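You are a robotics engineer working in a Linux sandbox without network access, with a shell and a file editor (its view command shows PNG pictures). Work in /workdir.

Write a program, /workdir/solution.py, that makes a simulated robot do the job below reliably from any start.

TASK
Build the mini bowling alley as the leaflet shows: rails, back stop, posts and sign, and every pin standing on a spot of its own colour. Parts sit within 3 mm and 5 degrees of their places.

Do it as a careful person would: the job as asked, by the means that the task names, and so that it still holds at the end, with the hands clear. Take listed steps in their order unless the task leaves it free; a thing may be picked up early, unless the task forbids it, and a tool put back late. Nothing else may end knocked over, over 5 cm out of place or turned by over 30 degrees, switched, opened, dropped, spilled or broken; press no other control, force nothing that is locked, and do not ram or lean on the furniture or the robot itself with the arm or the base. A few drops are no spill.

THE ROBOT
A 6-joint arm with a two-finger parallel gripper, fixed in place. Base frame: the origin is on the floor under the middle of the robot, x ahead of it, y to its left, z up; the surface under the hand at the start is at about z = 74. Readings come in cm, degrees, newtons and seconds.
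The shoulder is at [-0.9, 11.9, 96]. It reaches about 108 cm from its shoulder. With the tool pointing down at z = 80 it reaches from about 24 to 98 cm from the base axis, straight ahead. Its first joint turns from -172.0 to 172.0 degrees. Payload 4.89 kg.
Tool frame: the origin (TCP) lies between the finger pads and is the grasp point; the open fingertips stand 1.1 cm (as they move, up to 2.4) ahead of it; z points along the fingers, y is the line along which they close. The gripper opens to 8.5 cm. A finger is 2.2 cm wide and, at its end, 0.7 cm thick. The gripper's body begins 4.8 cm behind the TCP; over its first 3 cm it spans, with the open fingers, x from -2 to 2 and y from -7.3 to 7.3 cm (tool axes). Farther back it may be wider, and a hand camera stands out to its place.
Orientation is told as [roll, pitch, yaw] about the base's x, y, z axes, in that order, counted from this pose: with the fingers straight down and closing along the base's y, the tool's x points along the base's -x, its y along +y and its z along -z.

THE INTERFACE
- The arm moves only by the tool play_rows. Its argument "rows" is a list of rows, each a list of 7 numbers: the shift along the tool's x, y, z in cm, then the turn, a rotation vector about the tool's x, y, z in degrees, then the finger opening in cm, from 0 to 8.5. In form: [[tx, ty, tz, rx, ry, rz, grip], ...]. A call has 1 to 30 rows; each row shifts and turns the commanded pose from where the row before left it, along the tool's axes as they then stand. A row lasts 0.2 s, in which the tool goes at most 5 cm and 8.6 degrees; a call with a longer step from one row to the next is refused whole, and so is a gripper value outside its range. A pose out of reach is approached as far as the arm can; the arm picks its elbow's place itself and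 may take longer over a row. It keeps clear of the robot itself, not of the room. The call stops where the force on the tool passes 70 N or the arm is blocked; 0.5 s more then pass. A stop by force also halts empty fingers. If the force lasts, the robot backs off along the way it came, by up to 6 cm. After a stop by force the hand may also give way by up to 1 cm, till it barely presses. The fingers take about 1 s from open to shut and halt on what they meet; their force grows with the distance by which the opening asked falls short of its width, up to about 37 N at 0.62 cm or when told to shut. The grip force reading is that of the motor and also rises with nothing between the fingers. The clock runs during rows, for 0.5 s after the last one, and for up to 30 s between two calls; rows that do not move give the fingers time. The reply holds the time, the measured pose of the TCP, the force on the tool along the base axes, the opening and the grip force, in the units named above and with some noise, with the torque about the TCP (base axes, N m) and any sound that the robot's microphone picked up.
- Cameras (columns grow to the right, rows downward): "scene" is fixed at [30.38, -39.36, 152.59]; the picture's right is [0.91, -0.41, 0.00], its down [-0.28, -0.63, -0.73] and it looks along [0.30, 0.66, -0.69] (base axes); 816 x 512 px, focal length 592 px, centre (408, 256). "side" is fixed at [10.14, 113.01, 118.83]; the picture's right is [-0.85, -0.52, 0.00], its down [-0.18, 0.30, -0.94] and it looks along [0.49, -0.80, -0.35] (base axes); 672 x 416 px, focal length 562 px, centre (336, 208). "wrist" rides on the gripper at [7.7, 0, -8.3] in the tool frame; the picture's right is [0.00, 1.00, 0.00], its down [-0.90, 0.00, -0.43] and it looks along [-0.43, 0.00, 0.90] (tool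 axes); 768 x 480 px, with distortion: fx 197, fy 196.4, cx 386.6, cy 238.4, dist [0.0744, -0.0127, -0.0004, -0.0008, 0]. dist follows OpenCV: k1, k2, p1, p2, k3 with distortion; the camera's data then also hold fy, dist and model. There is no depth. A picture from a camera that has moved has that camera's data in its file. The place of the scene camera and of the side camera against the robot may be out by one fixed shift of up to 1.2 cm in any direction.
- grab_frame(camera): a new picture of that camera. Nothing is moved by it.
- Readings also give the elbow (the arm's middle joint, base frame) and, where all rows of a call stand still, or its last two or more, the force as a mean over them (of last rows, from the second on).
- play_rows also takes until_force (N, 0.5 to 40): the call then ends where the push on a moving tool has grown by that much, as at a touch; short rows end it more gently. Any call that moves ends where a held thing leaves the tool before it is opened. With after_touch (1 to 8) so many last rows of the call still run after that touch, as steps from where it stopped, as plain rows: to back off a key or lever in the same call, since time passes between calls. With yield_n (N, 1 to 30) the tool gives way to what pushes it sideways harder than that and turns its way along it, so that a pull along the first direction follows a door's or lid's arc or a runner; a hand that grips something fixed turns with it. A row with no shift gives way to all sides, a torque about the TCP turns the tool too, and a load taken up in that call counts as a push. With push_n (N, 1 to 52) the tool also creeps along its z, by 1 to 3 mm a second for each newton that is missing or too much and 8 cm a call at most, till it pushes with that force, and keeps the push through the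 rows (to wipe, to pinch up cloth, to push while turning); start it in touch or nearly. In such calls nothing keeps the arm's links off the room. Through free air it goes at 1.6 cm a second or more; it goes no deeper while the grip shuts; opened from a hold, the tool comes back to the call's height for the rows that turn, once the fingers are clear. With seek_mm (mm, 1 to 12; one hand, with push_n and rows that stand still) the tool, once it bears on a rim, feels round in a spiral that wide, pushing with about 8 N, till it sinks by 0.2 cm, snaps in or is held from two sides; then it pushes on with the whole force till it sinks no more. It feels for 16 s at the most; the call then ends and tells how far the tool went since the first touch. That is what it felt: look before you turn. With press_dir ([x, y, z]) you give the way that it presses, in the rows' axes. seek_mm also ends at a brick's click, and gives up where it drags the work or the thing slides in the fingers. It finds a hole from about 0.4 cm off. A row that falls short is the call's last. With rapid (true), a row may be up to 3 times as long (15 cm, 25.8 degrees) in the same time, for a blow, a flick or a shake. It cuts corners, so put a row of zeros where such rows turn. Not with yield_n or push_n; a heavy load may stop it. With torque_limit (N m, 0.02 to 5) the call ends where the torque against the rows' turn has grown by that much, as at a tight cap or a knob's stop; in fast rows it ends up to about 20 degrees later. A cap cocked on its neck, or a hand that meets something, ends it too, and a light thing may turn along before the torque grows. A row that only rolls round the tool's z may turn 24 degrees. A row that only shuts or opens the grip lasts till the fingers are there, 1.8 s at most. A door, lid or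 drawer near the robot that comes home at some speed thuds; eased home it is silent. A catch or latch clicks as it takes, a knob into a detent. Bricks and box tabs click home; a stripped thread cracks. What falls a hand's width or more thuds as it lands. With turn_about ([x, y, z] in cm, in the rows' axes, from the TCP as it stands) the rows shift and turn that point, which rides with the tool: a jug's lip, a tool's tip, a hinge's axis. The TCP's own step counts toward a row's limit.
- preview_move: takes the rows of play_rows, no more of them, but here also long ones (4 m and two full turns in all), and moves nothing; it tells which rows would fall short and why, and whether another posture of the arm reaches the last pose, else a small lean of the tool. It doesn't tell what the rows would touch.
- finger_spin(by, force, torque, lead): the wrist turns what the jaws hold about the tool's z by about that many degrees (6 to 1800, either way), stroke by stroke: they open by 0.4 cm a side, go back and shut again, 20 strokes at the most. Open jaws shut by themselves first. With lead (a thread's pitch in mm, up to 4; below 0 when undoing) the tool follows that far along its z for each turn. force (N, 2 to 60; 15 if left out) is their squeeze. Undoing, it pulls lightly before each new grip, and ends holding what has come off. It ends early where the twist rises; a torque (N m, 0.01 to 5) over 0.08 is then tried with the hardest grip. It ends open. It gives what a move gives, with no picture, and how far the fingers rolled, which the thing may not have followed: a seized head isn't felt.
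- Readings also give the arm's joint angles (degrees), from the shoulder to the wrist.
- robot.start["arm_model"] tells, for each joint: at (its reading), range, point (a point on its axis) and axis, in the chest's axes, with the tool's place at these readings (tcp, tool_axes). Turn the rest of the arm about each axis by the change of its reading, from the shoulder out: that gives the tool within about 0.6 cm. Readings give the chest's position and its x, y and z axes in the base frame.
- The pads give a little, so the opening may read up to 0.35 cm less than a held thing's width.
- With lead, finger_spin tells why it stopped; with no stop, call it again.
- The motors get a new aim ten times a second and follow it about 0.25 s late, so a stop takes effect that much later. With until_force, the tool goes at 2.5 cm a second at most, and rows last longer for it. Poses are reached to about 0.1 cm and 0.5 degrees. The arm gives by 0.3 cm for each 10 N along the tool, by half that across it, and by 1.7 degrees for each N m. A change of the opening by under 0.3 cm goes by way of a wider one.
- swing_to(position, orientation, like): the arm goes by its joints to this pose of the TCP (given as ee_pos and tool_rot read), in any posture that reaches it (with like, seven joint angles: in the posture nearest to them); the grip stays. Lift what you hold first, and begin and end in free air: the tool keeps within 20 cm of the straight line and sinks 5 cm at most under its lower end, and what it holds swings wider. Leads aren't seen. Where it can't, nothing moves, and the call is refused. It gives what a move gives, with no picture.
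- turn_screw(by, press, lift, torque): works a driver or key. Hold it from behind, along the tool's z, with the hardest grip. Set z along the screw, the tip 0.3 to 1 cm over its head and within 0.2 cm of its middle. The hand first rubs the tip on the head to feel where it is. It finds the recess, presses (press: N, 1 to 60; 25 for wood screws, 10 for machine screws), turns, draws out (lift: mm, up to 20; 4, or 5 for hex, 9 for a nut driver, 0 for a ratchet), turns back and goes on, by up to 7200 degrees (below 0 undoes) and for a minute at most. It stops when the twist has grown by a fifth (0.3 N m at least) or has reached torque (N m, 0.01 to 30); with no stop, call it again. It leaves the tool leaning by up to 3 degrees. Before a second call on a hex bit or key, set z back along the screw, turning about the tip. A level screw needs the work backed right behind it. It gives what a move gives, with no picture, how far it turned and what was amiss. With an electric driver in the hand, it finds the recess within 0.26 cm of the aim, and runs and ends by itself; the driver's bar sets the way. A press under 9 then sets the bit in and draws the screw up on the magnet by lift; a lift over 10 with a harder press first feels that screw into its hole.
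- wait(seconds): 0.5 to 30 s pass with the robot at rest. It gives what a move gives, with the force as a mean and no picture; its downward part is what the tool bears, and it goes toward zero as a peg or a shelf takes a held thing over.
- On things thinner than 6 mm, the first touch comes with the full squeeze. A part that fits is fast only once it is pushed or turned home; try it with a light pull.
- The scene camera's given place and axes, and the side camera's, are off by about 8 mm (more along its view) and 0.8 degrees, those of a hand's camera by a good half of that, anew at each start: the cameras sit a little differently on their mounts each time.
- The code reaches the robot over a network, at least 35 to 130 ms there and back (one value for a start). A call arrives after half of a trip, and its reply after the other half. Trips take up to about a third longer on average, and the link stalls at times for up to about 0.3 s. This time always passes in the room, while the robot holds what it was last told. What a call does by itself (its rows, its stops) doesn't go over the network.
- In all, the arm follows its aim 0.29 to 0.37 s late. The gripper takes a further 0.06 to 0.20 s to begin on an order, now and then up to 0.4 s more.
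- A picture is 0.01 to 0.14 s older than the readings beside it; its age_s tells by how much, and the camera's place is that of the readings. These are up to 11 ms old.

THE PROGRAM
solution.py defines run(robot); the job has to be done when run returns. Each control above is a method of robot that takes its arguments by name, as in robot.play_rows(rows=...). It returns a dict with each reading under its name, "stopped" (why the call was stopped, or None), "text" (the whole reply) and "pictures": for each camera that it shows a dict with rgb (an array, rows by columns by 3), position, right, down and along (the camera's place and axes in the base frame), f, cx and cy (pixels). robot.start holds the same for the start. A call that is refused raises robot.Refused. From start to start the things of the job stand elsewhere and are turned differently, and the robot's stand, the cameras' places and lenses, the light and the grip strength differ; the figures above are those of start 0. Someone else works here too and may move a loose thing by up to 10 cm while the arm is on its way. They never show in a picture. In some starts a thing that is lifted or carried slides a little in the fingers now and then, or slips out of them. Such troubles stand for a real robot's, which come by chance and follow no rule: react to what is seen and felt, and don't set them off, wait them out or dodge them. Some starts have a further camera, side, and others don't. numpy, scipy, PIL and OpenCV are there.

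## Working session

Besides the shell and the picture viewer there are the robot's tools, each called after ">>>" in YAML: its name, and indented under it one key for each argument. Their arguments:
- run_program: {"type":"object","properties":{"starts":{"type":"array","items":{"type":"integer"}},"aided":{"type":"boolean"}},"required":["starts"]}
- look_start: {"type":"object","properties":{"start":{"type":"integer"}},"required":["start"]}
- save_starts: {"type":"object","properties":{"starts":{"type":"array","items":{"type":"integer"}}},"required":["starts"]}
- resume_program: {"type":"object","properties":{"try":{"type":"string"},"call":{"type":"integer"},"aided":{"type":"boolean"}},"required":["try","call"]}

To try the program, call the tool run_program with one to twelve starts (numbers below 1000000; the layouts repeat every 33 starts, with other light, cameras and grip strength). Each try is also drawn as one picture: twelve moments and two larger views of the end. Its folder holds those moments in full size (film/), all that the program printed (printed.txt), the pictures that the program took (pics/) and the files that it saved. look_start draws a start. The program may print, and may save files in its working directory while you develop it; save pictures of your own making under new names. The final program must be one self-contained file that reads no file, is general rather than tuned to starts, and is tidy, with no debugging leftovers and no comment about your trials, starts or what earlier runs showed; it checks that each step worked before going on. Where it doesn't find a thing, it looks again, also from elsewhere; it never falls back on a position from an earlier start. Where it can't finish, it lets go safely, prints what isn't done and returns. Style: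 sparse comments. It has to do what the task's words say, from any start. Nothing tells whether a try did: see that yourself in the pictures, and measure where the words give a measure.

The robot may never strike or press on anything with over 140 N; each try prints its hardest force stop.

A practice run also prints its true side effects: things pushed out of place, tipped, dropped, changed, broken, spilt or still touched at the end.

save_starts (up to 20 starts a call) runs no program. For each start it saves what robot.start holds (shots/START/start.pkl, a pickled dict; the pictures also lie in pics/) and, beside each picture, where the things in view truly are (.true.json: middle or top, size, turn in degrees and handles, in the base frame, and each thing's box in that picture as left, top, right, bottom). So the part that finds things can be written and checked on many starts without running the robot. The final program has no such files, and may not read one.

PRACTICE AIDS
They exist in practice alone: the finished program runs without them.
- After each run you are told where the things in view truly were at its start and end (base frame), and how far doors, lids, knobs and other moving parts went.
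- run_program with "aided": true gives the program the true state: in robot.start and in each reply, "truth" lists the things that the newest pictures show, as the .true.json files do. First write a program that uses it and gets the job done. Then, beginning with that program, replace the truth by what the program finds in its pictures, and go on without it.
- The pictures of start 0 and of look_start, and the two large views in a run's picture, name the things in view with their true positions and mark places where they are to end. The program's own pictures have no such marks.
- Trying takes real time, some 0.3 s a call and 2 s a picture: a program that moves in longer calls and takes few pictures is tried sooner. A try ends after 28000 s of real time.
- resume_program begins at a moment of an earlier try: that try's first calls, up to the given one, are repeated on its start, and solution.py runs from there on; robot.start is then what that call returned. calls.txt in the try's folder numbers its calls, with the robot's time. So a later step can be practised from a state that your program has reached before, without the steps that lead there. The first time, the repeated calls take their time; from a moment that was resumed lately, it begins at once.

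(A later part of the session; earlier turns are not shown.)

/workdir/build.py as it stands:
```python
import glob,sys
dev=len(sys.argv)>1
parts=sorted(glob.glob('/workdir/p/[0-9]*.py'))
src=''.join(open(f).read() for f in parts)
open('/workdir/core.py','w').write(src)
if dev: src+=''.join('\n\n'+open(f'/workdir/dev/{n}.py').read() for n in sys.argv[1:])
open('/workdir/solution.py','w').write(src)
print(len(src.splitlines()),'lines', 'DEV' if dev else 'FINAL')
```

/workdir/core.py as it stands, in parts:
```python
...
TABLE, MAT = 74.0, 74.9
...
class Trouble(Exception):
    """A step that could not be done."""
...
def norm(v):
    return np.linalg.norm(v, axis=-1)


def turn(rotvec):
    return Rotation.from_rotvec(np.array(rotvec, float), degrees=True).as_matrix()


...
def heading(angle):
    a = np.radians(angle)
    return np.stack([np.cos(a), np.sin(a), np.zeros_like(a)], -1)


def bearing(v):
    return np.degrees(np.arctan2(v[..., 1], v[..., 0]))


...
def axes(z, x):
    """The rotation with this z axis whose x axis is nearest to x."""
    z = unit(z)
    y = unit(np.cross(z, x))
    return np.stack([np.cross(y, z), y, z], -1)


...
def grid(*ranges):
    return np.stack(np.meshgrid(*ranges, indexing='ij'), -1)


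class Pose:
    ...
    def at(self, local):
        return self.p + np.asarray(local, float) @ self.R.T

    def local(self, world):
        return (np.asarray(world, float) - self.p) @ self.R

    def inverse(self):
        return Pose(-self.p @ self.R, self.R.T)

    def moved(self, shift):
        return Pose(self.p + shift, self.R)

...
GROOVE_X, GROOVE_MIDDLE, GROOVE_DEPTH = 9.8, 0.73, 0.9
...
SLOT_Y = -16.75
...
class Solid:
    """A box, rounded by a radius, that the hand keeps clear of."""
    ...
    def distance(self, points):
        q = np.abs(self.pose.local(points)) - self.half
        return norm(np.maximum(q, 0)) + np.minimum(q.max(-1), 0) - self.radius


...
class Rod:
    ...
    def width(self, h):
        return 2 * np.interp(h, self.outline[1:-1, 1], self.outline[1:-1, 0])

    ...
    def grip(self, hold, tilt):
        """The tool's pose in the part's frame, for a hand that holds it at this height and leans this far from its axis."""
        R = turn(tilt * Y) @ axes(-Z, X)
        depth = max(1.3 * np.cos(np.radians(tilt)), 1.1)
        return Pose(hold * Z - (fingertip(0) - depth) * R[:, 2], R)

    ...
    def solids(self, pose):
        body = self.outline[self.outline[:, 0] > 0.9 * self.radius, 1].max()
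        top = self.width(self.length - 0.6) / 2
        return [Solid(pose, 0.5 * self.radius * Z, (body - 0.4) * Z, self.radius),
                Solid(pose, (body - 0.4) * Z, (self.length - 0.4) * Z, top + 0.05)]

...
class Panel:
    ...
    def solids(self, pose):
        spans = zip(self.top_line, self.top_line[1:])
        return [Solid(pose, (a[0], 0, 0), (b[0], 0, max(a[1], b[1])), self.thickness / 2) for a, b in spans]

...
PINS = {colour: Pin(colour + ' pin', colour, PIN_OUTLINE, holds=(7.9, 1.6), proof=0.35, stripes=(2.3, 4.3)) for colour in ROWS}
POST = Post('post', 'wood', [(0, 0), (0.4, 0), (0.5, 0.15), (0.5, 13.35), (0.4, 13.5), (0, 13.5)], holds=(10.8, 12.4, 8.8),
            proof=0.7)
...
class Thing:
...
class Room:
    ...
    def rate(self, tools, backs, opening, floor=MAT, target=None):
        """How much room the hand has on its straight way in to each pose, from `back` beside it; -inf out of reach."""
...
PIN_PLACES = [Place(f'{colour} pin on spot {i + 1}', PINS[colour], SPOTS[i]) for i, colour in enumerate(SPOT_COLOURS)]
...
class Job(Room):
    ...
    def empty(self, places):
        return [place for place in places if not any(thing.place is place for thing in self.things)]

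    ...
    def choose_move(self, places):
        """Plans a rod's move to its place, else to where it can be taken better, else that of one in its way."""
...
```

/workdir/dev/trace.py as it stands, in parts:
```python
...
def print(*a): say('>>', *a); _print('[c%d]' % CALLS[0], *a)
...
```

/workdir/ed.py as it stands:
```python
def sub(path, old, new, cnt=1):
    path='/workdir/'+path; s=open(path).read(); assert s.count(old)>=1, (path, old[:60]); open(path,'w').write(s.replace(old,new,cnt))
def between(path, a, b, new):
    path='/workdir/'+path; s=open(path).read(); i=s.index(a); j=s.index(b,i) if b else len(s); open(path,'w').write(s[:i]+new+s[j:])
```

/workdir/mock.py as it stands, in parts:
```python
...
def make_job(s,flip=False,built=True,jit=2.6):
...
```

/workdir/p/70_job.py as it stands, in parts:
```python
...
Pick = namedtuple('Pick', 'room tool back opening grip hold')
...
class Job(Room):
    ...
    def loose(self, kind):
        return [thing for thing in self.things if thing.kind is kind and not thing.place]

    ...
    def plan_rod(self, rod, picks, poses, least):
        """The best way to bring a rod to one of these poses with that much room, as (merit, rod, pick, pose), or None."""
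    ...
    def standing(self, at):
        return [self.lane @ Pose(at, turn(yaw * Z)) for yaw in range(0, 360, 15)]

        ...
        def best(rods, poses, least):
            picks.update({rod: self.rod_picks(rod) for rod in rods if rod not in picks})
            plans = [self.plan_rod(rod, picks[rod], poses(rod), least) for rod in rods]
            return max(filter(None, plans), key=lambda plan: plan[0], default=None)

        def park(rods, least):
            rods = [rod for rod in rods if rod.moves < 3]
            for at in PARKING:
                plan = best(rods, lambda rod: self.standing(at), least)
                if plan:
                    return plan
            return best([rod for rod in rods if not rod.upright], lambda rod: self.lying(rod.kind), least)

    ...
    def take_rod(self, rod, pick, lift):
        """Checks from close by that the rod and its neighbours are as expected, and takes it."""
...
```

```bash
cd /workdir; cat > t90.py <<'E'
from mock import *
import sys
from multiprocessing import Pool
def scene(seed):
    rng=np.random.default_rng(seed); s=int(rng.choice([0,4,5,10,13,14,20,25,29]))
    j=make_job(s); L=j.lane
    n=int(rng.integers(0,9)); j.things=[t for t in j.things if t.place]
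    for p in PIN_PLACES[:n]: t=Thing(p.kind,L@p.pose); t.place=p; j.things.append(t)
    k=PIN_PLACES[n].kind
    while True:
        d=heading(rng.uniform(0,360)); c=np.array([rng.uniform(-8,8),rng.uniform(-14,8),1.48])
        t=Thing(k,L@Pose(c-4.25*d,axes(d,Z))); b=t.balls
        if min((so.distance(b[:,:3])-b[:,3]).min() for o in j.things for so in o.kind.solids(o.pose))>-0.05: break
    j.things.append(t); return j,s,n,c,d
def one(seed):
    j,s,n,c,d=scene(seed); st=PIN_PLACES[n:n+1]; out=[]; t0=time.time()
    for _ in range(14):
        todo=j.empty(PIN_PLACES[:n+1])
        if not todo: break
        try: (rod,pick,pose),place=j.choose_move(todo)
        except Trouble as e: out.append('TROUBLE'); break
        rod.moves+=1; was=rod.upright
        out.append('%s%s(%.1f)'%('' if was else 'L' if pick.hold>5 else 'B',rod.kind.name[0]+('' if place else '>'),pick.room)); rod.pose,rod.place=pose,place
    return 'TROUBLE' in out,'%d s%d n%d c%s yaw%.0f %.0fs %s'%(seed,s,n,c[:2].round(1),bearing(d),time.time()-t0,' '.join(out))
if __name__=='__main__':
    with Pool(2) as p:
        R=list(p.imap(one,range(int(sys.argv[1]))))
    for bad,r in R:
        if bad or len(r.split())>11: print(r)
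    print('bad',sum(b for b,_ in R),'tight',sum('(-' in r for _,r in R),len(R))
E
time python t90.py 60
```

```text
5 s20 n7 c[-1.9 -5. ] yaw19 97s b>(1.1) b(2.8) b>(1.1) b(2.8) g>(0.8) g(2.8) g>(0.8) g(2.8) g>(0.8) g>(2.8) g>(2.8) b>(1.1) b(2.8) b>(1.1)
11 s4 n1 c[  1.6 -13.4] yaw180 21s b>(1.2) b(2.8) b>(1.2) b(2.8) TROUBLE
13 s29 n7 c[ 5.1 -5. ] yaw158 81s b>(1.1) b(2.8) b>(1.1) b(2.8) g>(0.8) g(2.8) g>(0.8) g(2.8) g>(0.8) g(2.8) g>(0.8) g(2.8) g>(0.8) g(2.8)
30 s0 n2 c[ 5.9 -6.8] yaw-78 26s b>(1.1) b(2.8) b>(1.1) b(2.8) Bb>(-0.4) Lb(0.5)
39 s29 n4 c[7.  0.7] yaw82 9s TROUBLE
40 s14 n6 c[ 6.8 -3.5] yaw-111 75s b>(1.1) b(2.8) b>(1.1) b(2.8) b>(1.1) b(2.8) b>(1.1) b(2.8) g>(0.8) g(2.8) g>(0.8) g(2.8) Lg>(-0.4) Lg(0.5)
58 s13 n2 c[-5.8 -7.3] yaw-56 36s b>(1.1) b(2.8) b>(1.1) b(2.8) b>(1.1) b(2.8) b>(1.1) b(2.8) TROUBLE
bad 3 tight 2 60
real	4m13.451s
user	8m3.676s
sys	0m0.496s
```

```bash
cd /workdir; cat > e12.py <<'E'
from ed import sub as S, between as B
B('p/70_job.py','    def rod_picks(self, rod):','    def plan_rod(','''    def rod_pick(self, rod, frames, hold, tilt, margin):
        """The best way to take a rod in any of these frames about its axis, with the fingers this much wider than it."""
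        opening, options = rod.kind.width(hold) + margin, []
        for frame in frames:
            tool = frame @ rod.kind.grip(hold, tilt)
            lowest = tool.at(grid([-1.1, 1.1], [-opening / 2 - 0.7, opening / 2 + 0.7], [2.4]))[..., 2].min()
            up = Z if rod.upright else frame.x / frame.x[2]
            options += [(frame, tool.moved(max(rod.floor + rod.kind.radius / 5 - lowest, 0) * up))] * int(tool.z[2] < -0.6)
        if not options:
            return Pick(-np.inf, *[None] * 5)
        frames, tools = zip(*options)
        backs = [tool.z * max(TABLE + 12 - tool.p[2], 5) / tool.z[2] for tool in tools]
        turning = np.array([self.kin.between(self.arm.aim, tool, 1)[2] for tool in tools])
        rooms = self.rate(tools, backs, opening, rod.floor - 1, rod) - 0.3 * (1.8 - margin)
        i = np.argmax(np.minimum(rooms, 1.2) - turning / 1000)
        return Pick(rooms[i], tools[i], backs[i], opening, frames[i].inverse() @ tools[i], hold)

    def rod_picks(self, rod):
        """The best way to take a rod for each place on it and each tilt of the hand from its axis."""
        level, picks = rod.pose if rod.upright else Pose(rod.pose.p, axes(rod.pose.z, Z)), []
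        if rod.upright:
            holds, tilts = rod.kind.holds[:1], (0, 15, 30, 45)
            manners = [(margin, range(0, 360, 15)) for margin in (1.8, 0.6)]
        else:
            holds, tilts = rod.kind.holds, (0, 20, 32, 45, 55, 65, 90, 115, 130, 138, 160)
            manners = [(1.8, (0, 180)), (0.6, (0, 180))] + [(0.55, (roll, -roll, 180 + roll, 180 - roll)) for roll in (14, 27)]
        for hold, tilt in itertools.product(holds, dict.fromkeys(side * tilt for tilt in tilts for side in (1, -1))):
            found = []
            for margin, rolls in manners:
                found.append(self.rod_pick(rod, [level @ Pose(R=turn(roll * Z)) for roll in rolls], hold, tilt, margin))
                if found[-1].room > (0.7 if len(found) == 1 else 0.1):
                    break
            picks.append(max(found, key=lambda pick: pick.room))
            if tilt == 0 and picks[-1].room > 0.9:
                break
        return [pick for pick in picks if pick.room > -np.inf]

''')
B('p/70_job.py','''        wanted = [rod for kind in dict.fromkeys(place.kind for place in places) for rod in self.loose(kind)]
''','''        def best(rods''','''        wanted = [rod for kind in dict.fromkeys(place.kind for place in places) for rod in self.loose(kind)]
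        if not wanted:
            raise Trouble('not found')
        on_deck = [rod for kind in PINS.values() for rod in self.loose(kind) if not rod.upright and DECK.distance(self.lane.local(rod.middle)) < 0]
        wanted, picks = on_deck if on_deck and wanted[0].kind is not POST else wanted, {}

''')
B('p/70_job.py','''        for least in (0.4, 0.0, -0.5):
''','''    def take_rod(''','''        blockers.sort(key=lambda thing: min(norm(thing.middle - rod.middle) for rod in wanted))
        for least in (0.4, 0.0, -0.5):
            for kind in dict.fromkeys(rod.kind for rod in wanted):
                rods = [rod for rod in wanted if rod.kind is kind]
                for place in places:
                    plan = place.kind is kind and best(rods, lambda rod: self.standing(place.pose.p), least)
                    if plan:
                        return plan[1:], place
                plan = park(rods, least)
                if plan:
                    return plan[1:], None
            for thing in blockers:
                plan = (not thing.place or least < 0.4) and park([thing], least)
                if plan:
                    return plan[1:], None
        raise Trouble('no room for the hand')

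''')
S('p/70_job.py','''PARKING = np.array([(0, 11, 0), (-4.5, 16, 0), (4.5, 16, 0), (-4.5, 7, 0), (4.5, 7, 0)])
''','''PARKING = np.array([(0, 11, 0), (-4.5, 16, 0), (4.5, 16, 0), (-4.5, 7, 0), (4.5, 7, 0)])
DECK = Solid(Pose(), (-GROOVE_X, SLOT_Y, 0), (GROOVE_X, 5, 9))
''')
S('p/70_job.py','''"""Plans a rod's move to its place, else to where it can be taken better, else that of one in its way."""''','''"""Plans a rod's move to its place, else to where it can be taken better, else that of one in its way.

        A pin that lies among the spots comes first.
        """''')
E
python e12.py; python build.py log trace drop; time python t90.py 60
```

```text
2278 lines DEV
bad 0 tight 0 60
real	2m36.908s
user	5m7.394s
sys	0m0.448s
```

```bash
cd /workdir && ls && wc -l p/*.py
```

```text
a0.txt
a1.txt
ba1.py
ba2.py
build.py
cal5.npy
caps.npy
col.py
col2.py
common.py
core.py
dev
e1.py
e10.py
e11.py
e12.py
e2.py
e3.py
e4.py
e5.py
e6.py
e7.py
e8.py
e9.py
ed.py
ev.py
g1.py
g2.py
g3.py
geo.py
lg.sh
loc_cases.pkl
mkres.py
mock.py
mon.sh
mount4.npy
mv.py
off.py
or1.py
p
p_bak_ctx10
p_bak_ctx12
p_bak_ctx8
p_bak_ctx9
pics
reg.py
runs
shots
solution.py
src
start0
t1.py
t10.py
t11.py
t12.py
t13.py
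t14.py
t15.py
t16.py
t17.py
t18.py
t19.py
t2.py
t20.py
t21.py
t22.py
t23.py
t24.py
t25.py
t26.py
t27.py
t28.py
t29.py
t3.py
t30.py
t31.py
t32.py
t33.py
t34.py
t35.py
t36.py
t37.py
t38.py
t39.py
t4.py
t40.py
t41.py
t42.py
t43.py
t44.py
t45.py
t5.py
t50.py
t51.py
t52.py
t53.py
t54.py
t55.py
t56.py
t57.py
t58.py
t59.py
t6.py
t60.py
t61.py
t62.py
t63.py
t64.py
t65.py
t66.py
t67.py
t68.py
t69.py
t7.py
t70.py
t71.py
t72.py
t73.py
t74.py
t75.py
t76.py
t77.py
t78.py
t79.py
t8.py
t80.py
t81.py
t82.py
t83.py
t84.py
t85.py
t86.py
t87.py
t88.py
t89.py
t9.py
t90.py
tab.py
tab2.py
tl.py
tri.py
v
   325 p/10_base.py
   153 p/20_arm.py
    80 p/30_lane.py
   528 p/40_parts.py
   251 p/50_find.py
   134 p/60_room.py
   666 p/70_job.py
  2137 total
```

```bash
cd /workdir && cat p/10_base.py p/20_arm.py
```

```text
"""Builds the mini bowling alley: rails, back stop, posts, sign, then the pins from the rear row to the front.

Lengths are in cm and angles in degrees. The lane's frame lies in the middle of the board's face, with y toward the
foul line and z up.
"""
import itertools
from collections import namedtuple

import cv2
import numpy as np
from scipy.ndimage import find_objects, label, uniform_filter1d
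from scipy.optimize import least_squares
from scipy.spatial.transform import Rotation

X, Y, Z = np.eye(3)
TABLE, MAT = 74.0, 74.9
ROWS = ('blue', 'green', 'yellow', 'red')


class Trouble(Exception):
    """A step that could not be done."""


# ---------------------------------------------------------------- geometry

def unit(v):
    v = np.asarray(v, float)
    return v / np.maximum(np.linalg.norm(v, axis=-1, keepdims=True), 1e-9)


def norm(v):
    return np.linalg.norm(v, axis=-1)


def turn(rotvec):
    return Rotation.from_rotvec(np.array(rotvec, float), degrees=True).as_matrix()


def rotvec_of(R):
    return Rotation.from_matrix(R).as_rotvec(degrees=True)


def heading(angle):
    a = np.radians(angle)
    return np.stack([np.cos(a), np.sin(a), np.zeros_like(a)], -1)


def bearing(v):
    return np.degrees(np.arctan2(v[..., 1], v[..., 0]))


def angle_between(a, b):
    return np.degrees(np.arccos(np.clip(unit(a) @ unit(b), -1, 1)))


def wrapped(angle):
    return (angle + 180) % 360 - 180


def axes(z, x):
    """The rotation with this z axis whose x axis is nearest to x."""
    z = unit(z)
    y = unit(np.cross(z, x))
    return np.stack([np.cross(y, z), y, z], -1)


def swing(a, b):
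    """The shortest rotation vector that takes direction a to b."""
    return unit(np.cross(a, b)) * angle_between(a, b)


def grid(*ranges):
    return np.stack(np.meshgrid(*ranges, indexing='ij'), -1)


class Pose:
    def __init__(self, p=(0, 0, 0), R=np.eye(3)):
        self.p, self.R = np.array(p, float), np.array(R, float)
        self.x, self.y, self.z = self.R.T

    def __matmul__(self, other):
        return Pose(self.at(other.p), self.R @ other.R)

    def at(self, local):
        return self.p + np.asarray(local, float) @ self.R.T

    def local(self, world):
        return (np.asarray(world, float) - self.p) @ self.R

    def inverse(self):
        return Pose(-self.p @ self.R, self.R.T)

    def moved(self, shift):
        return Pose(self.p + shift, self.R)

    def varied(self, v):
        return self @ Pose(v[:3], turn(v[3:6]))


# ---------------------------------------------------------------- pictures

def strength(chroma, colour):
    """How strongly each pixel has this colour: about 1 on the paint itself, about 0 or less elsewhere."""
    u, v = chroma[..., 0], chroma[..., 1]
    if colour == 'red':
        return u - np.abs(v)
    if colour == 'yellow':
        return 1.3 * -v - 4 * np.maximum(u + 0.15 * v, 0) - 1.6 * np.maximum(-u - 0.1, 0)
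    if colour == 'green':
        return 1.5 * np.minimum(-u, -v)
    if colour == 'blue':
        return 1.5 * np.minimum(-u, v)
    if colour == 'teal':
        return -u - 2 * np.abs(v)
    return 2.5 * np.minimum(u, -v) - 2.5 * np.maximum(np.abs(u + v) - 0.3, 0)


def paint(chroma, colour):
    return np.clip((strength(chroma, colour) - 0.25) / 0.3, 0, 1)


def open_to(chroma, colour):
    """Where no paint of another colour may hide a thing of this colour."""
    return 1 - np.max([paint(chroma, other) for other in ROWS if other != colour], 0)


def tones(rgb):
    """Brightness and two hues, scaled so that a faint change of hue counts."""
    red, green, blue = np.moveaxis(np.log(rgb + 12), -1, 0)
    return np.stack([(red + green + blue) / 3, red - blue, 2 * (red + blue - 2 * green)], -1)


class View:
    """A picture with its lens and its place."""

    def __init__(self, picture):
        self.rgb = picture['rgb'].astype(np.float32)
        R = np.array([picture['right'], picture['down'], picture['along']], float).T
        self.pose = Pose(picture['position'], Rotation.from_matrix(R).as_matrix())
        self.focal = np.array([picture['f'], picture.get('fy', picture['f'])], float)
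        self.centre = np.array([picture['cx'], picture['cy']], float)
        self.dist = np.array(picture.get('dist', np.zeros(5)), float)
        self.clear = np.zeros(self.rgb.shape[:2], np.float32)
        self.clear[3:-3, 3:-3] = 1
        self.tool = None
        self._chroma = None

    def pixel(self, points):
        q = self.pose.local(points)
        depth = np.maximum(q[..., 2], 1e-2)
        x, y = q[..., 0] / depth, q[..., 1] / depth
        k1, k2, p1, p2, k3 = self.dist
        r2 = np.minimum(x * x + y * y, 5.0)
        gain = 1 + r2 * (k1 + r2 * (k2 + r2 * k3))
        xy = np.clip(x * y, -5, 5)
        return np.stack([x * gain + 2 * p1 * xy + p2 * (r2 + 2 * np.minimum(x * x, 5)),
                         y * gain + 2 * p2 * xy + p1 * (r2 + 2 * np.minimum(y * y, 5))], -1) * self.focal + self.centre

    def ray(self, pixels):
        pixels = np.asarray(pixels, float)
        K = np.array([[self.focal[0], 0, self.centre[0]], [0, self.focal[1], self.centre[1]], [0, 0, 1]])
        flat = cv2.undistortPointsIter(pixels.reshape(-1, 1, 2), K, self.dist, None, None, (3, 30, 1e-7))
        flat = flat.reshape(pixels.shape)
        return unit(np.concatenate([flat, np.ones_like(flat[..., :1])], -1)) @ self.pose.R.T

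    def sample(self, image, points):
        return sample(image, self.pixel(points))

    def sees(self, points):
        return self.sample(self.clear, points) > 0.99

    @property
    def chroma(self):
        """Log ratios of red and of blue to green, with the colour cast taken out."""
        if self._chroma is None:
            f = np.log(cv2.GaussianBlur(self.rgb, (0, 0), 0.7) + 4)
            c = f[..., [0, 2]] - f[..., [1]]
            pale = (self.clear > 0) & (f[..., 1] > 4.2) & (np.abs(c[..., 0] - c[..., 1] + 0.03) < 0.22) \
                & (np.abs(c).max(-1) < 0.3)
            self._chroma = c - (np.median(c[pale], 0) if pale.sum() > 500 else np.float32(0.07))
        return self._chroma

    def paint(self, colour, points):
        return paint(self.sample(self.chroma, points), colour)

    def speckle(self):
        """Marks fine two-way texture, such as the flutes in a cardboard edge."""
        corners = np.sqrt(np.abs(cv2.cornerMinEigenVal(cv2.GaussianBlur(np.log(self.rgb[..., 0] + 12), (0, 0), 0.5), 5)))
        floor = 2 * np.median(corners)
        return np.clip((corners - floor) / (floor + 0.03), 0, 1)

    def lines(self, direction):
        """Marks edges that run along this direction in space, faint ones too."""
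        rays = self.pose.p + self.ray(grid(*(np.linspace(0, side - 1, 25) for side in self.clear.shape))[..., ::-1])
        run = cv2.resize(unit(self.pixel(rays + 1e-3 * direction) - self.pixel(rays)).astype(np.float32), self.clear.shape[::-1])
        right, down = np.gradient(cv2.GaussianBlur(tones(self.rgb), (0, 0), 1.0), axis=(1, 0))
        along, total = (cv2.GaussianBlur(energy.sum(-1), (0, 0), 1.0)
                        for energy in ((right * run[..., :1] + down * run[..., 1:]) ** 2, right ** 2 + down ** 2))
        return np.clip(3 * (total - 2 * along) / (total + 6 * np.median(total)), 0, 1)

    def thin_wood(self):
        """Marks wood near edges, so that a dowel stands out even against a board."""
        right, down = np.gradient(cv2.GaussianBlur(tones(self.rgb), (0, 0), 1.0), axis=(1, 0))
        edges = np.clip(np.sqrt((right ** 2 + down ** 2).sum(-1)) / 0.04 - 0.3, 0, 1)
        return paint(self.chroma, 'wood') * cv2.GaussianBlur(edges, (0, 0), 2.0)

    def straight_map(self):
        """For each pixel of a picture without distortion, its place in this one."""
        rows, columns = self.clear.shape
        flat = (grid(np.arange(rows), np.arange(columns))[..., ::-1] - self.centre) / self.focal
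        return self.pixel(self.pose.at(np.dstack([flat, np.ones((rows, columns))]))).astype(np.float32)


class Volume:
    """The mean, over the views that see it, of some picture's value at each cell over a patch of the table."""
    CELL = 0.4

    def __init__(self, views, value, frame, size, weight=lambda view: view.clear):
        self.frame = frame.moved(-frame.R @ [size[0] / 2, size[1] / 2, 0] - frame.p[2] * Z)
        self.shape = tuple(int(side / self.CELL) for side in size)
        straight = views[0].straight_map()
        self.images = [(view, cv2.remap(np.dstack([value(view) * trust, trust]), straight, None, cv2.INTER_LINEAR))
                       for view, trust in zip(views, map(weight, views))]
        self.levels, self.quorum = {}, min(2.5, 0.7 * len(views))

    def level(self, z):
        key = int(round(z / self.CELL))
        if key not in self.levels:
            total = np.zeros(self.shape + (2,), np.float32)
            for view, image in self.images:
                H = view.pose.R.T @ np.c_[self.frame.y * self.CELL, self.frame.x * self.CELL,
                                          self.frame.at(key * self.CELL * Z) - view.pose.p]
                if view.pose.p[2] > z + 3:
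                    H[:2] = H[:2] * view.focal[:, None] + view.centre[:, None] * H[2]
                    total += cv2.warpPerspective(image, H, self.shape[::-1], flags=cv2.INTER_LINEAR | cv2.WARP_INVERSE_MAP)
            self.levels[key] = total[..., 0] / np.maximum(total[..., 1], self.quorum)
        return self.levels[key]

    def search(self, points, weights, angles, heights, least, apart=2.0):
        """Yields (score, pose) where the weighted points of a model score at least `least`, the best first."""
        pad = int(norm(points[:, :2]).max() / self.CELL) + 2
        poses = [Pose(height * Z, turn(angle * Z)) for height in heights for angle in angles]
        padded, best, which = {}, np.full(self.shape, -1, np.float32), np.zeros(self.shape, int)
        for index, pose in enumerate(poses):
            score = np.zeros(self.shape, np.float32)
            for (i, j, k), weight in zip(np.round(pose.at(points) / self.CELL).astype(int) + [pad, pad, 0], weights):
                if k not in padded:
                    padded[k] = np.pad(self.level(k * self.CELL), pad)
                score = cv2.scaleAdd(padded[k][i:i + self.shape[0], j:j + self.shape[1]], float(weight), score)
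            which[score > best] = index
            best = np.maximum(best, score)
        while best.max() >= least:
            cell = peak(best)
            pose = poses[which[cell]].moved(np.r_[cell, 0] * self.CELL)
            yield float(best[cell]), self.frame @ pose
            for x, y, _ in np.round(pose.at(np.r_[points[weights > 0], [[0, 0, 0]]]) / self.CELL).astype(int):
                cv2.circle(best, (int(y), int(x)), int(apart / self.CELL), -1, -1)


def nearest_views(views, point, count=6):
    near = [view for view in views if view.sees(point) and norm(view.pose.p - point) < 50]
    return sorted(near, key=lambda view: norm(view.pose.p - point))[:count]


def sample(image, pixels):
    flat = np.clip(pixels, -1e4, 1e4).reshape(-1, 2).astype(np.float32)
    padded = np.zeros(((len(flat) // 1024 + 1) * 1024, 2), np.float32)
    padded[:len(flat)] = flat
    values = cv2.remap(image, padded.reshape(-1, 1024, 2), None, cv2.INTER_LINEAR)
    return values.reshape(-1, *image.shape[2:])[:len(flat)].reshape(pixels.shape[:-1] + image.shape[2:])


def disc(radius):
    r = int(np.ceil(radius))
    return (norm(grid(np.arange(-r, r + 1), np.arange(-r, r + 1))) <= radius).astype(np.float32)


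def shifted(image, by):
    """The image as seen from cells that lie `by` farther on."""
    return cv2.warpAffine(image, np.float32([[1, 0, -by[1]], [0, 1, -by[0]]]), image.shape[1::-1])


def peak(scores):
    return np.unravel_index(np.argmax(scores), scores.shape)


def robust_solve(design, target, scale, prior, start):
    """Least squares that shrugs off outliers; `prior` is how far each unknown, begun at `start`, may stray."""
    weight = np.ones(len(target))
    for spread in scale * np.array([4, 2, 1, 1]):
        A = np.r_[design * weight[:, None] / scale, np.diag(1 / np.asarray(prior, float))]
        v = np.linalg.lstsq(A, np.r_[target * weight / scale, -np.asarray(start) / prior], rcond=None)[0]
        weight = 1 / np.sqrt(1 + ((design @ v - target) / spread) ** 2)
    return v, np.abs(design @ v - target)


def meet(origins, rays):
    """The point nearest to these rays, and its distance from each."""
    across = np.eye(3) - rays[:, :, None] * rays[:, None, :]
    point = np.linalg.lstsq(across.sum(0), np.einsum('nij,nj->i', across, origins), rcond=None)[0]
    return point, norm(np.cross(point - origins, rays))


def find_circle(view, centre, radius, spans, least=0.7, slack=0.1):
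    """The middle of a level disc near `centre`, at the same height, or None."""
    ring = heading(np.arange(0, 360, 7.5))
    design = np.c_[ring[:, :2], np.ones(len(ring))]
    centre = np.array(centre, float)
    for span in spans:
        radii = np.linspace(radius - span, radius + span, 31)
        pixels = view.pixel(centre + ring[:, None] * radii[:, None])
        if sample(view.clear, pixels).min() < 0.99:
            return None
        colours = sample(view.rgb, pixels)
        inner, outer = np.median(colours[:, :4].mean(1), 0), colours[:, -4:].mean(1, keepdims=True)
        contrast = norm(inner - outer)
        inside = np.clip(((colours - outer) * (inner - outer)).sum(-1) / (contrast ** 2 + 1), -0.1, 1.1)
        edge = radii[0] + (inside.sum(1) - 0.5) * (radii[1] - radii[0])
        weight = usable = (contrast[:, 0] > 18).astype(float)
        for _ in range(5):
            fit = np.linalg.lstsq(np.r_[design * weight[:, None], [Z]], np.r_[edge * weight, radius], rcond=None)[0]
            miss = np.abs(design @ fit - edge)
            weight = usable / np.sqrt(1 + (miss / 0.03) ** 2)
        centre[:2] += fit[:2]
    return centre if np.mean(usable * (miss < 0.07)) > least and abs(fit[2] - radius) < slack else None


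# ---------------------------------------------------------------- the arm

FINGER_BALLS = 22
PAD = np.array([0, 0, 1.0])


def fingertip(opening):
    """How far the fingertips stand ahead of the TCP."""
    return np.interp(opening, [0, 2, 4, 6, 7.5, 8.5], [2.4, 2.4, 2.25, 1.9, 1.5, 1.1])


def hand_balls(opening):
    """The hand as balls (x, y, z, radius) in the tool's frame; the fingers come first."""
    half, tip = opening / 2, fingertip(opening)
    balls = []
    for side in (-1, 1):
        balls += [(x, side * (half + 0.35), tip - 0.35, 0.35) for x in (-0.75, 0, 0.75)]
        balls += [(x, side * (half + 0.55), tip - z, 0.55) for x in (-0.6, 0.6) for z in (1.1, 1.9, 2.7, 3.5)]
    for side in (-1, 1):
        balls += [(x, side * (half + 1.9), tip - z, 1.15) for x in (-0.6, 0.6) for z in (4.6, 5.9)]
        balls += [(x, side * y, z, 1.5) for x in (-0.5, 0.5) for y in (2.6, 4.8 + half / 4) for z in (-6.0, -7.8)]
    balls += [(0, y, -6.8, 2.0) for y in (-1.5, 1.5)]
    balls += [(0, 0, z, 4.2) for z in (-11, -14, -17, -20)]
    balls += [(x, y, -8.6, 1.9) for x in (5.2, 7.8) for y in (-1.2, 1.2)]
    balls += [(-4.3, y, -8.4, 1.8) for y in (-1, 1)]
    return np.array(balls, float)


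class Kinematics:
    """Closed-form reach of the six-joint arm, with its sizes taken from the arm's model."""

    def __init__(self, start):
        model = start['arm_model']
        chest = Pose(start['chest position'], np.array(start['chest axes']).T)
        base, shoulder, _, elbow, wrist, _, flange = chest.at(model['point'])
        side, down = np.array(model['axis'])[[1, 6]] @ chest.R.T
        tcp = chest.at(model['tcp'])
        self.base = np.r_[base[:2], shoulder[2]]
        self.length = (tcp - wrist) @ down
        centre = tcp - self.length * down
        self.lateral = (centre - base) @ side
        self.link = norm(np.cross(centre - wrist, side))
        upper, lower = norm(np.cross(elbow - shoulder, side)), norm(np.cross(wrist - elbow, side))
        self.span = 23.0, upper + lower - 1.0
        self.roll_zero = 0.0
        self.roll_zero = model['at'][6] - self.solve(tcp, chest.R @ np.array(model['tool_axes']).T)[2]
        self.roll_limit = model['range'][6][1] - 4

    def solve(self, p, R):
        """Reach to spare, the first and the last joint's angles, and the two wrist housings' places."""
        z, y = R[..., 2], R[..., 1]
        centre = p - self.length * z
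        out = centre - self.base
        first = bearing(out) - np.degrees(np.arcsin(np.minimum(self.lateral / norm(out[..., :2]), 1)))
        side = heading(first + 90)
        link = unit(np.cross(z, side))
        housing = centre - self.link * link
        stretch = norm(np.cross(housing - self.base, side))
        spare = np.minimum(self.span[1] - stretch, stretch - self.span[0])
        spare = np.minimum(spare, 40 * (0.88 - np.abs((z * side).sum(-1))))
        roll = np.degrees(np.arctan2((y * link).sum(-1), (y * np.cross(link, z)).sum(-1)))
        return spare, first, wrapped(roll + self.roll_zero), np.stack([centre, housing, housing - 9 * side], -2)

    def spare(self, p, R):
        spare, _, roll, _ = self.solve(p, R)
        return np.minimum(spare, (self.roll_limit - np.abs(roll)) / 2)

    def between(self, a, b, count):
        """Poses from a to b, turning the way that keeps the last joint within its range."""
        lean = swing(a.z, b.z)
        twist = rotvec_of((turn(lean) @ a.R).T @ b.R)[2]
        (_, first_a, roll_a, _), (_, first_b, roll_b, _) = self.solve(a.p, a.R), self.solve(b.p, b.R)
        twist += 360 * np.round((roll_b - roll_a - wrapped(first_b - first_a) - twist) / 360)
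        t = np.linspace(0, 1, count + 1)[1:, None]
        return a.p + t * (b.p - a.p), turn(t * lean) @ a.R @ turn(t * twist * Z), norm(lean) + abs(twist)


class Arm:
    def __init__(self, robot):
        self.robot = robot
        self.kin = Kinematics(robot.start)
        self.read(robot.start)
        self.aim, self.checks, self.grip = self.pose, 1, min(self.opening, 8.5)
        self.mount = self.pose.inverse() @ View(robot.start['pictures']['wrist']).pose

    def read(self, reply):
        R = Rotation.from_euler('xyz', reply['tool_rot'], degrees=True).as_matrix() @ np.diag([-1.0, 1.0, -1.0])
        self.pose = Pose(reply['ee_pos'], R)
        self.opening, self.force = reply['opening'], np.array(reply['ft_force'])
        self.stopped = reply.get('stopped')

    def play(self, rows, **options):
        rows = [[*map(float, row), float(self.grip)] for row in rows]
        self.read(self.robot.play_rows(rows=rows, **options))

    def move(self, *goals, step=3.0, force=None):
        """Goes straight through these poses. Returns False where a touch or a stop ended the move."""
        rows, at = [], self.aim
        for goal in goals:
            sweep = self.kin.between(at, goal, 1)[2]
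            count = int(max(norm(goal.p - at.p) / step, sweep / min(7.0, 4 * step))) + 1
            for p, R in zip(*self.kin.between(at, goal, count)[:2]):
                rows.append((np.r_[at.local(p), rotvec_of(at.R.T @ R)], Pose(p, R)))
                at = rows[-1][1]
            rows += [] if force else [(np.zeros(6), at)]
        for i in range(0, len(rows), 30):
            part = rows[i:i + 30]
            self.play([row for row, _ in part], **({'until_force': force} if force else {}))
            if self.stopped:
                self.aim = self.stop_place([self.aim] + [pose for _, pose in part]) if force else self.pose
                self.checks = min(self.checks, 3 if force else 0)
                return False
            self.aim = part[-1][1]
        if not force:
            self.settle_aim()
        return True

    def stop_place(self, way):
        places = []
        for a, b in zip(way, way[1:]):
            along = unit(b.p - a.p)
            places.append(a.moved(along * np.clip((self.pose.p - a.p) @ along, -0.5, norm(b.p - a.p))))
        return min(places, key=lambda place: norm(place.p - self.pose.p))

    def settle_aim(self):
        """Draws the pose taken for commanded toward the measured one, which scatters about it."""
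        off = np.r_[self.aim.local(self.pose.p), rotvec_of(self.aim.R.T @ self.pose.R)]
        self.checks = 1 if norm(off[:3]) > 0.45 or norm(off[3:]) > 1.0 else min(self.checks + 1, 6)
        self.aim = self.aim.varied(off / self.checks)

    def feel_for_gap(self, push, width):
        self.play(np.zeros((5, 6)), push_n=push, seek_mm=width, press_dir=(-Z @ self.aim.R).tolist())
        self.aim, self.checks = self.pose, 0

    def hand(self, opening):
        self.grip = opening
        self.play(np.zeros((1, 6)))

    def picture(self):
        view = View(self.robot.grab_frame(camera='wrist')['pictures']['wrist'])
        view.tool, view.pose = self.pose, self.pose @ self.mount
        half, tip = self.opening / 2, fingertip(self.opening)
        for side in (-1, 1):
            finger = [(x, side * (half + y), z) for x in (-1.4, 1.4) for y in (-0.3, 1.4) for z in (tip + 0.3, -2)]
            links = [(1.6, side * (half + y), z) for y in (-0.5, 3.6) for z in (tip - 3.6, tip - 5)]
            links += [(x, side * y, -6) for x in (-1, 2.4) for y in (0.5, 8)]
            palm = [(x, side * y, z) for x, z in ((-1, -4.6), (2.2, -4.6), (3, -9)) for y in (0, 8)]
            for corners in (finger, links, palm):
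                outline = cv2.convexHull(view.pixel(self.pose.at(corners)).astype(np.int32))
                cv2.fillConvexPoly(view.clear, outline, 0)
        return view
```

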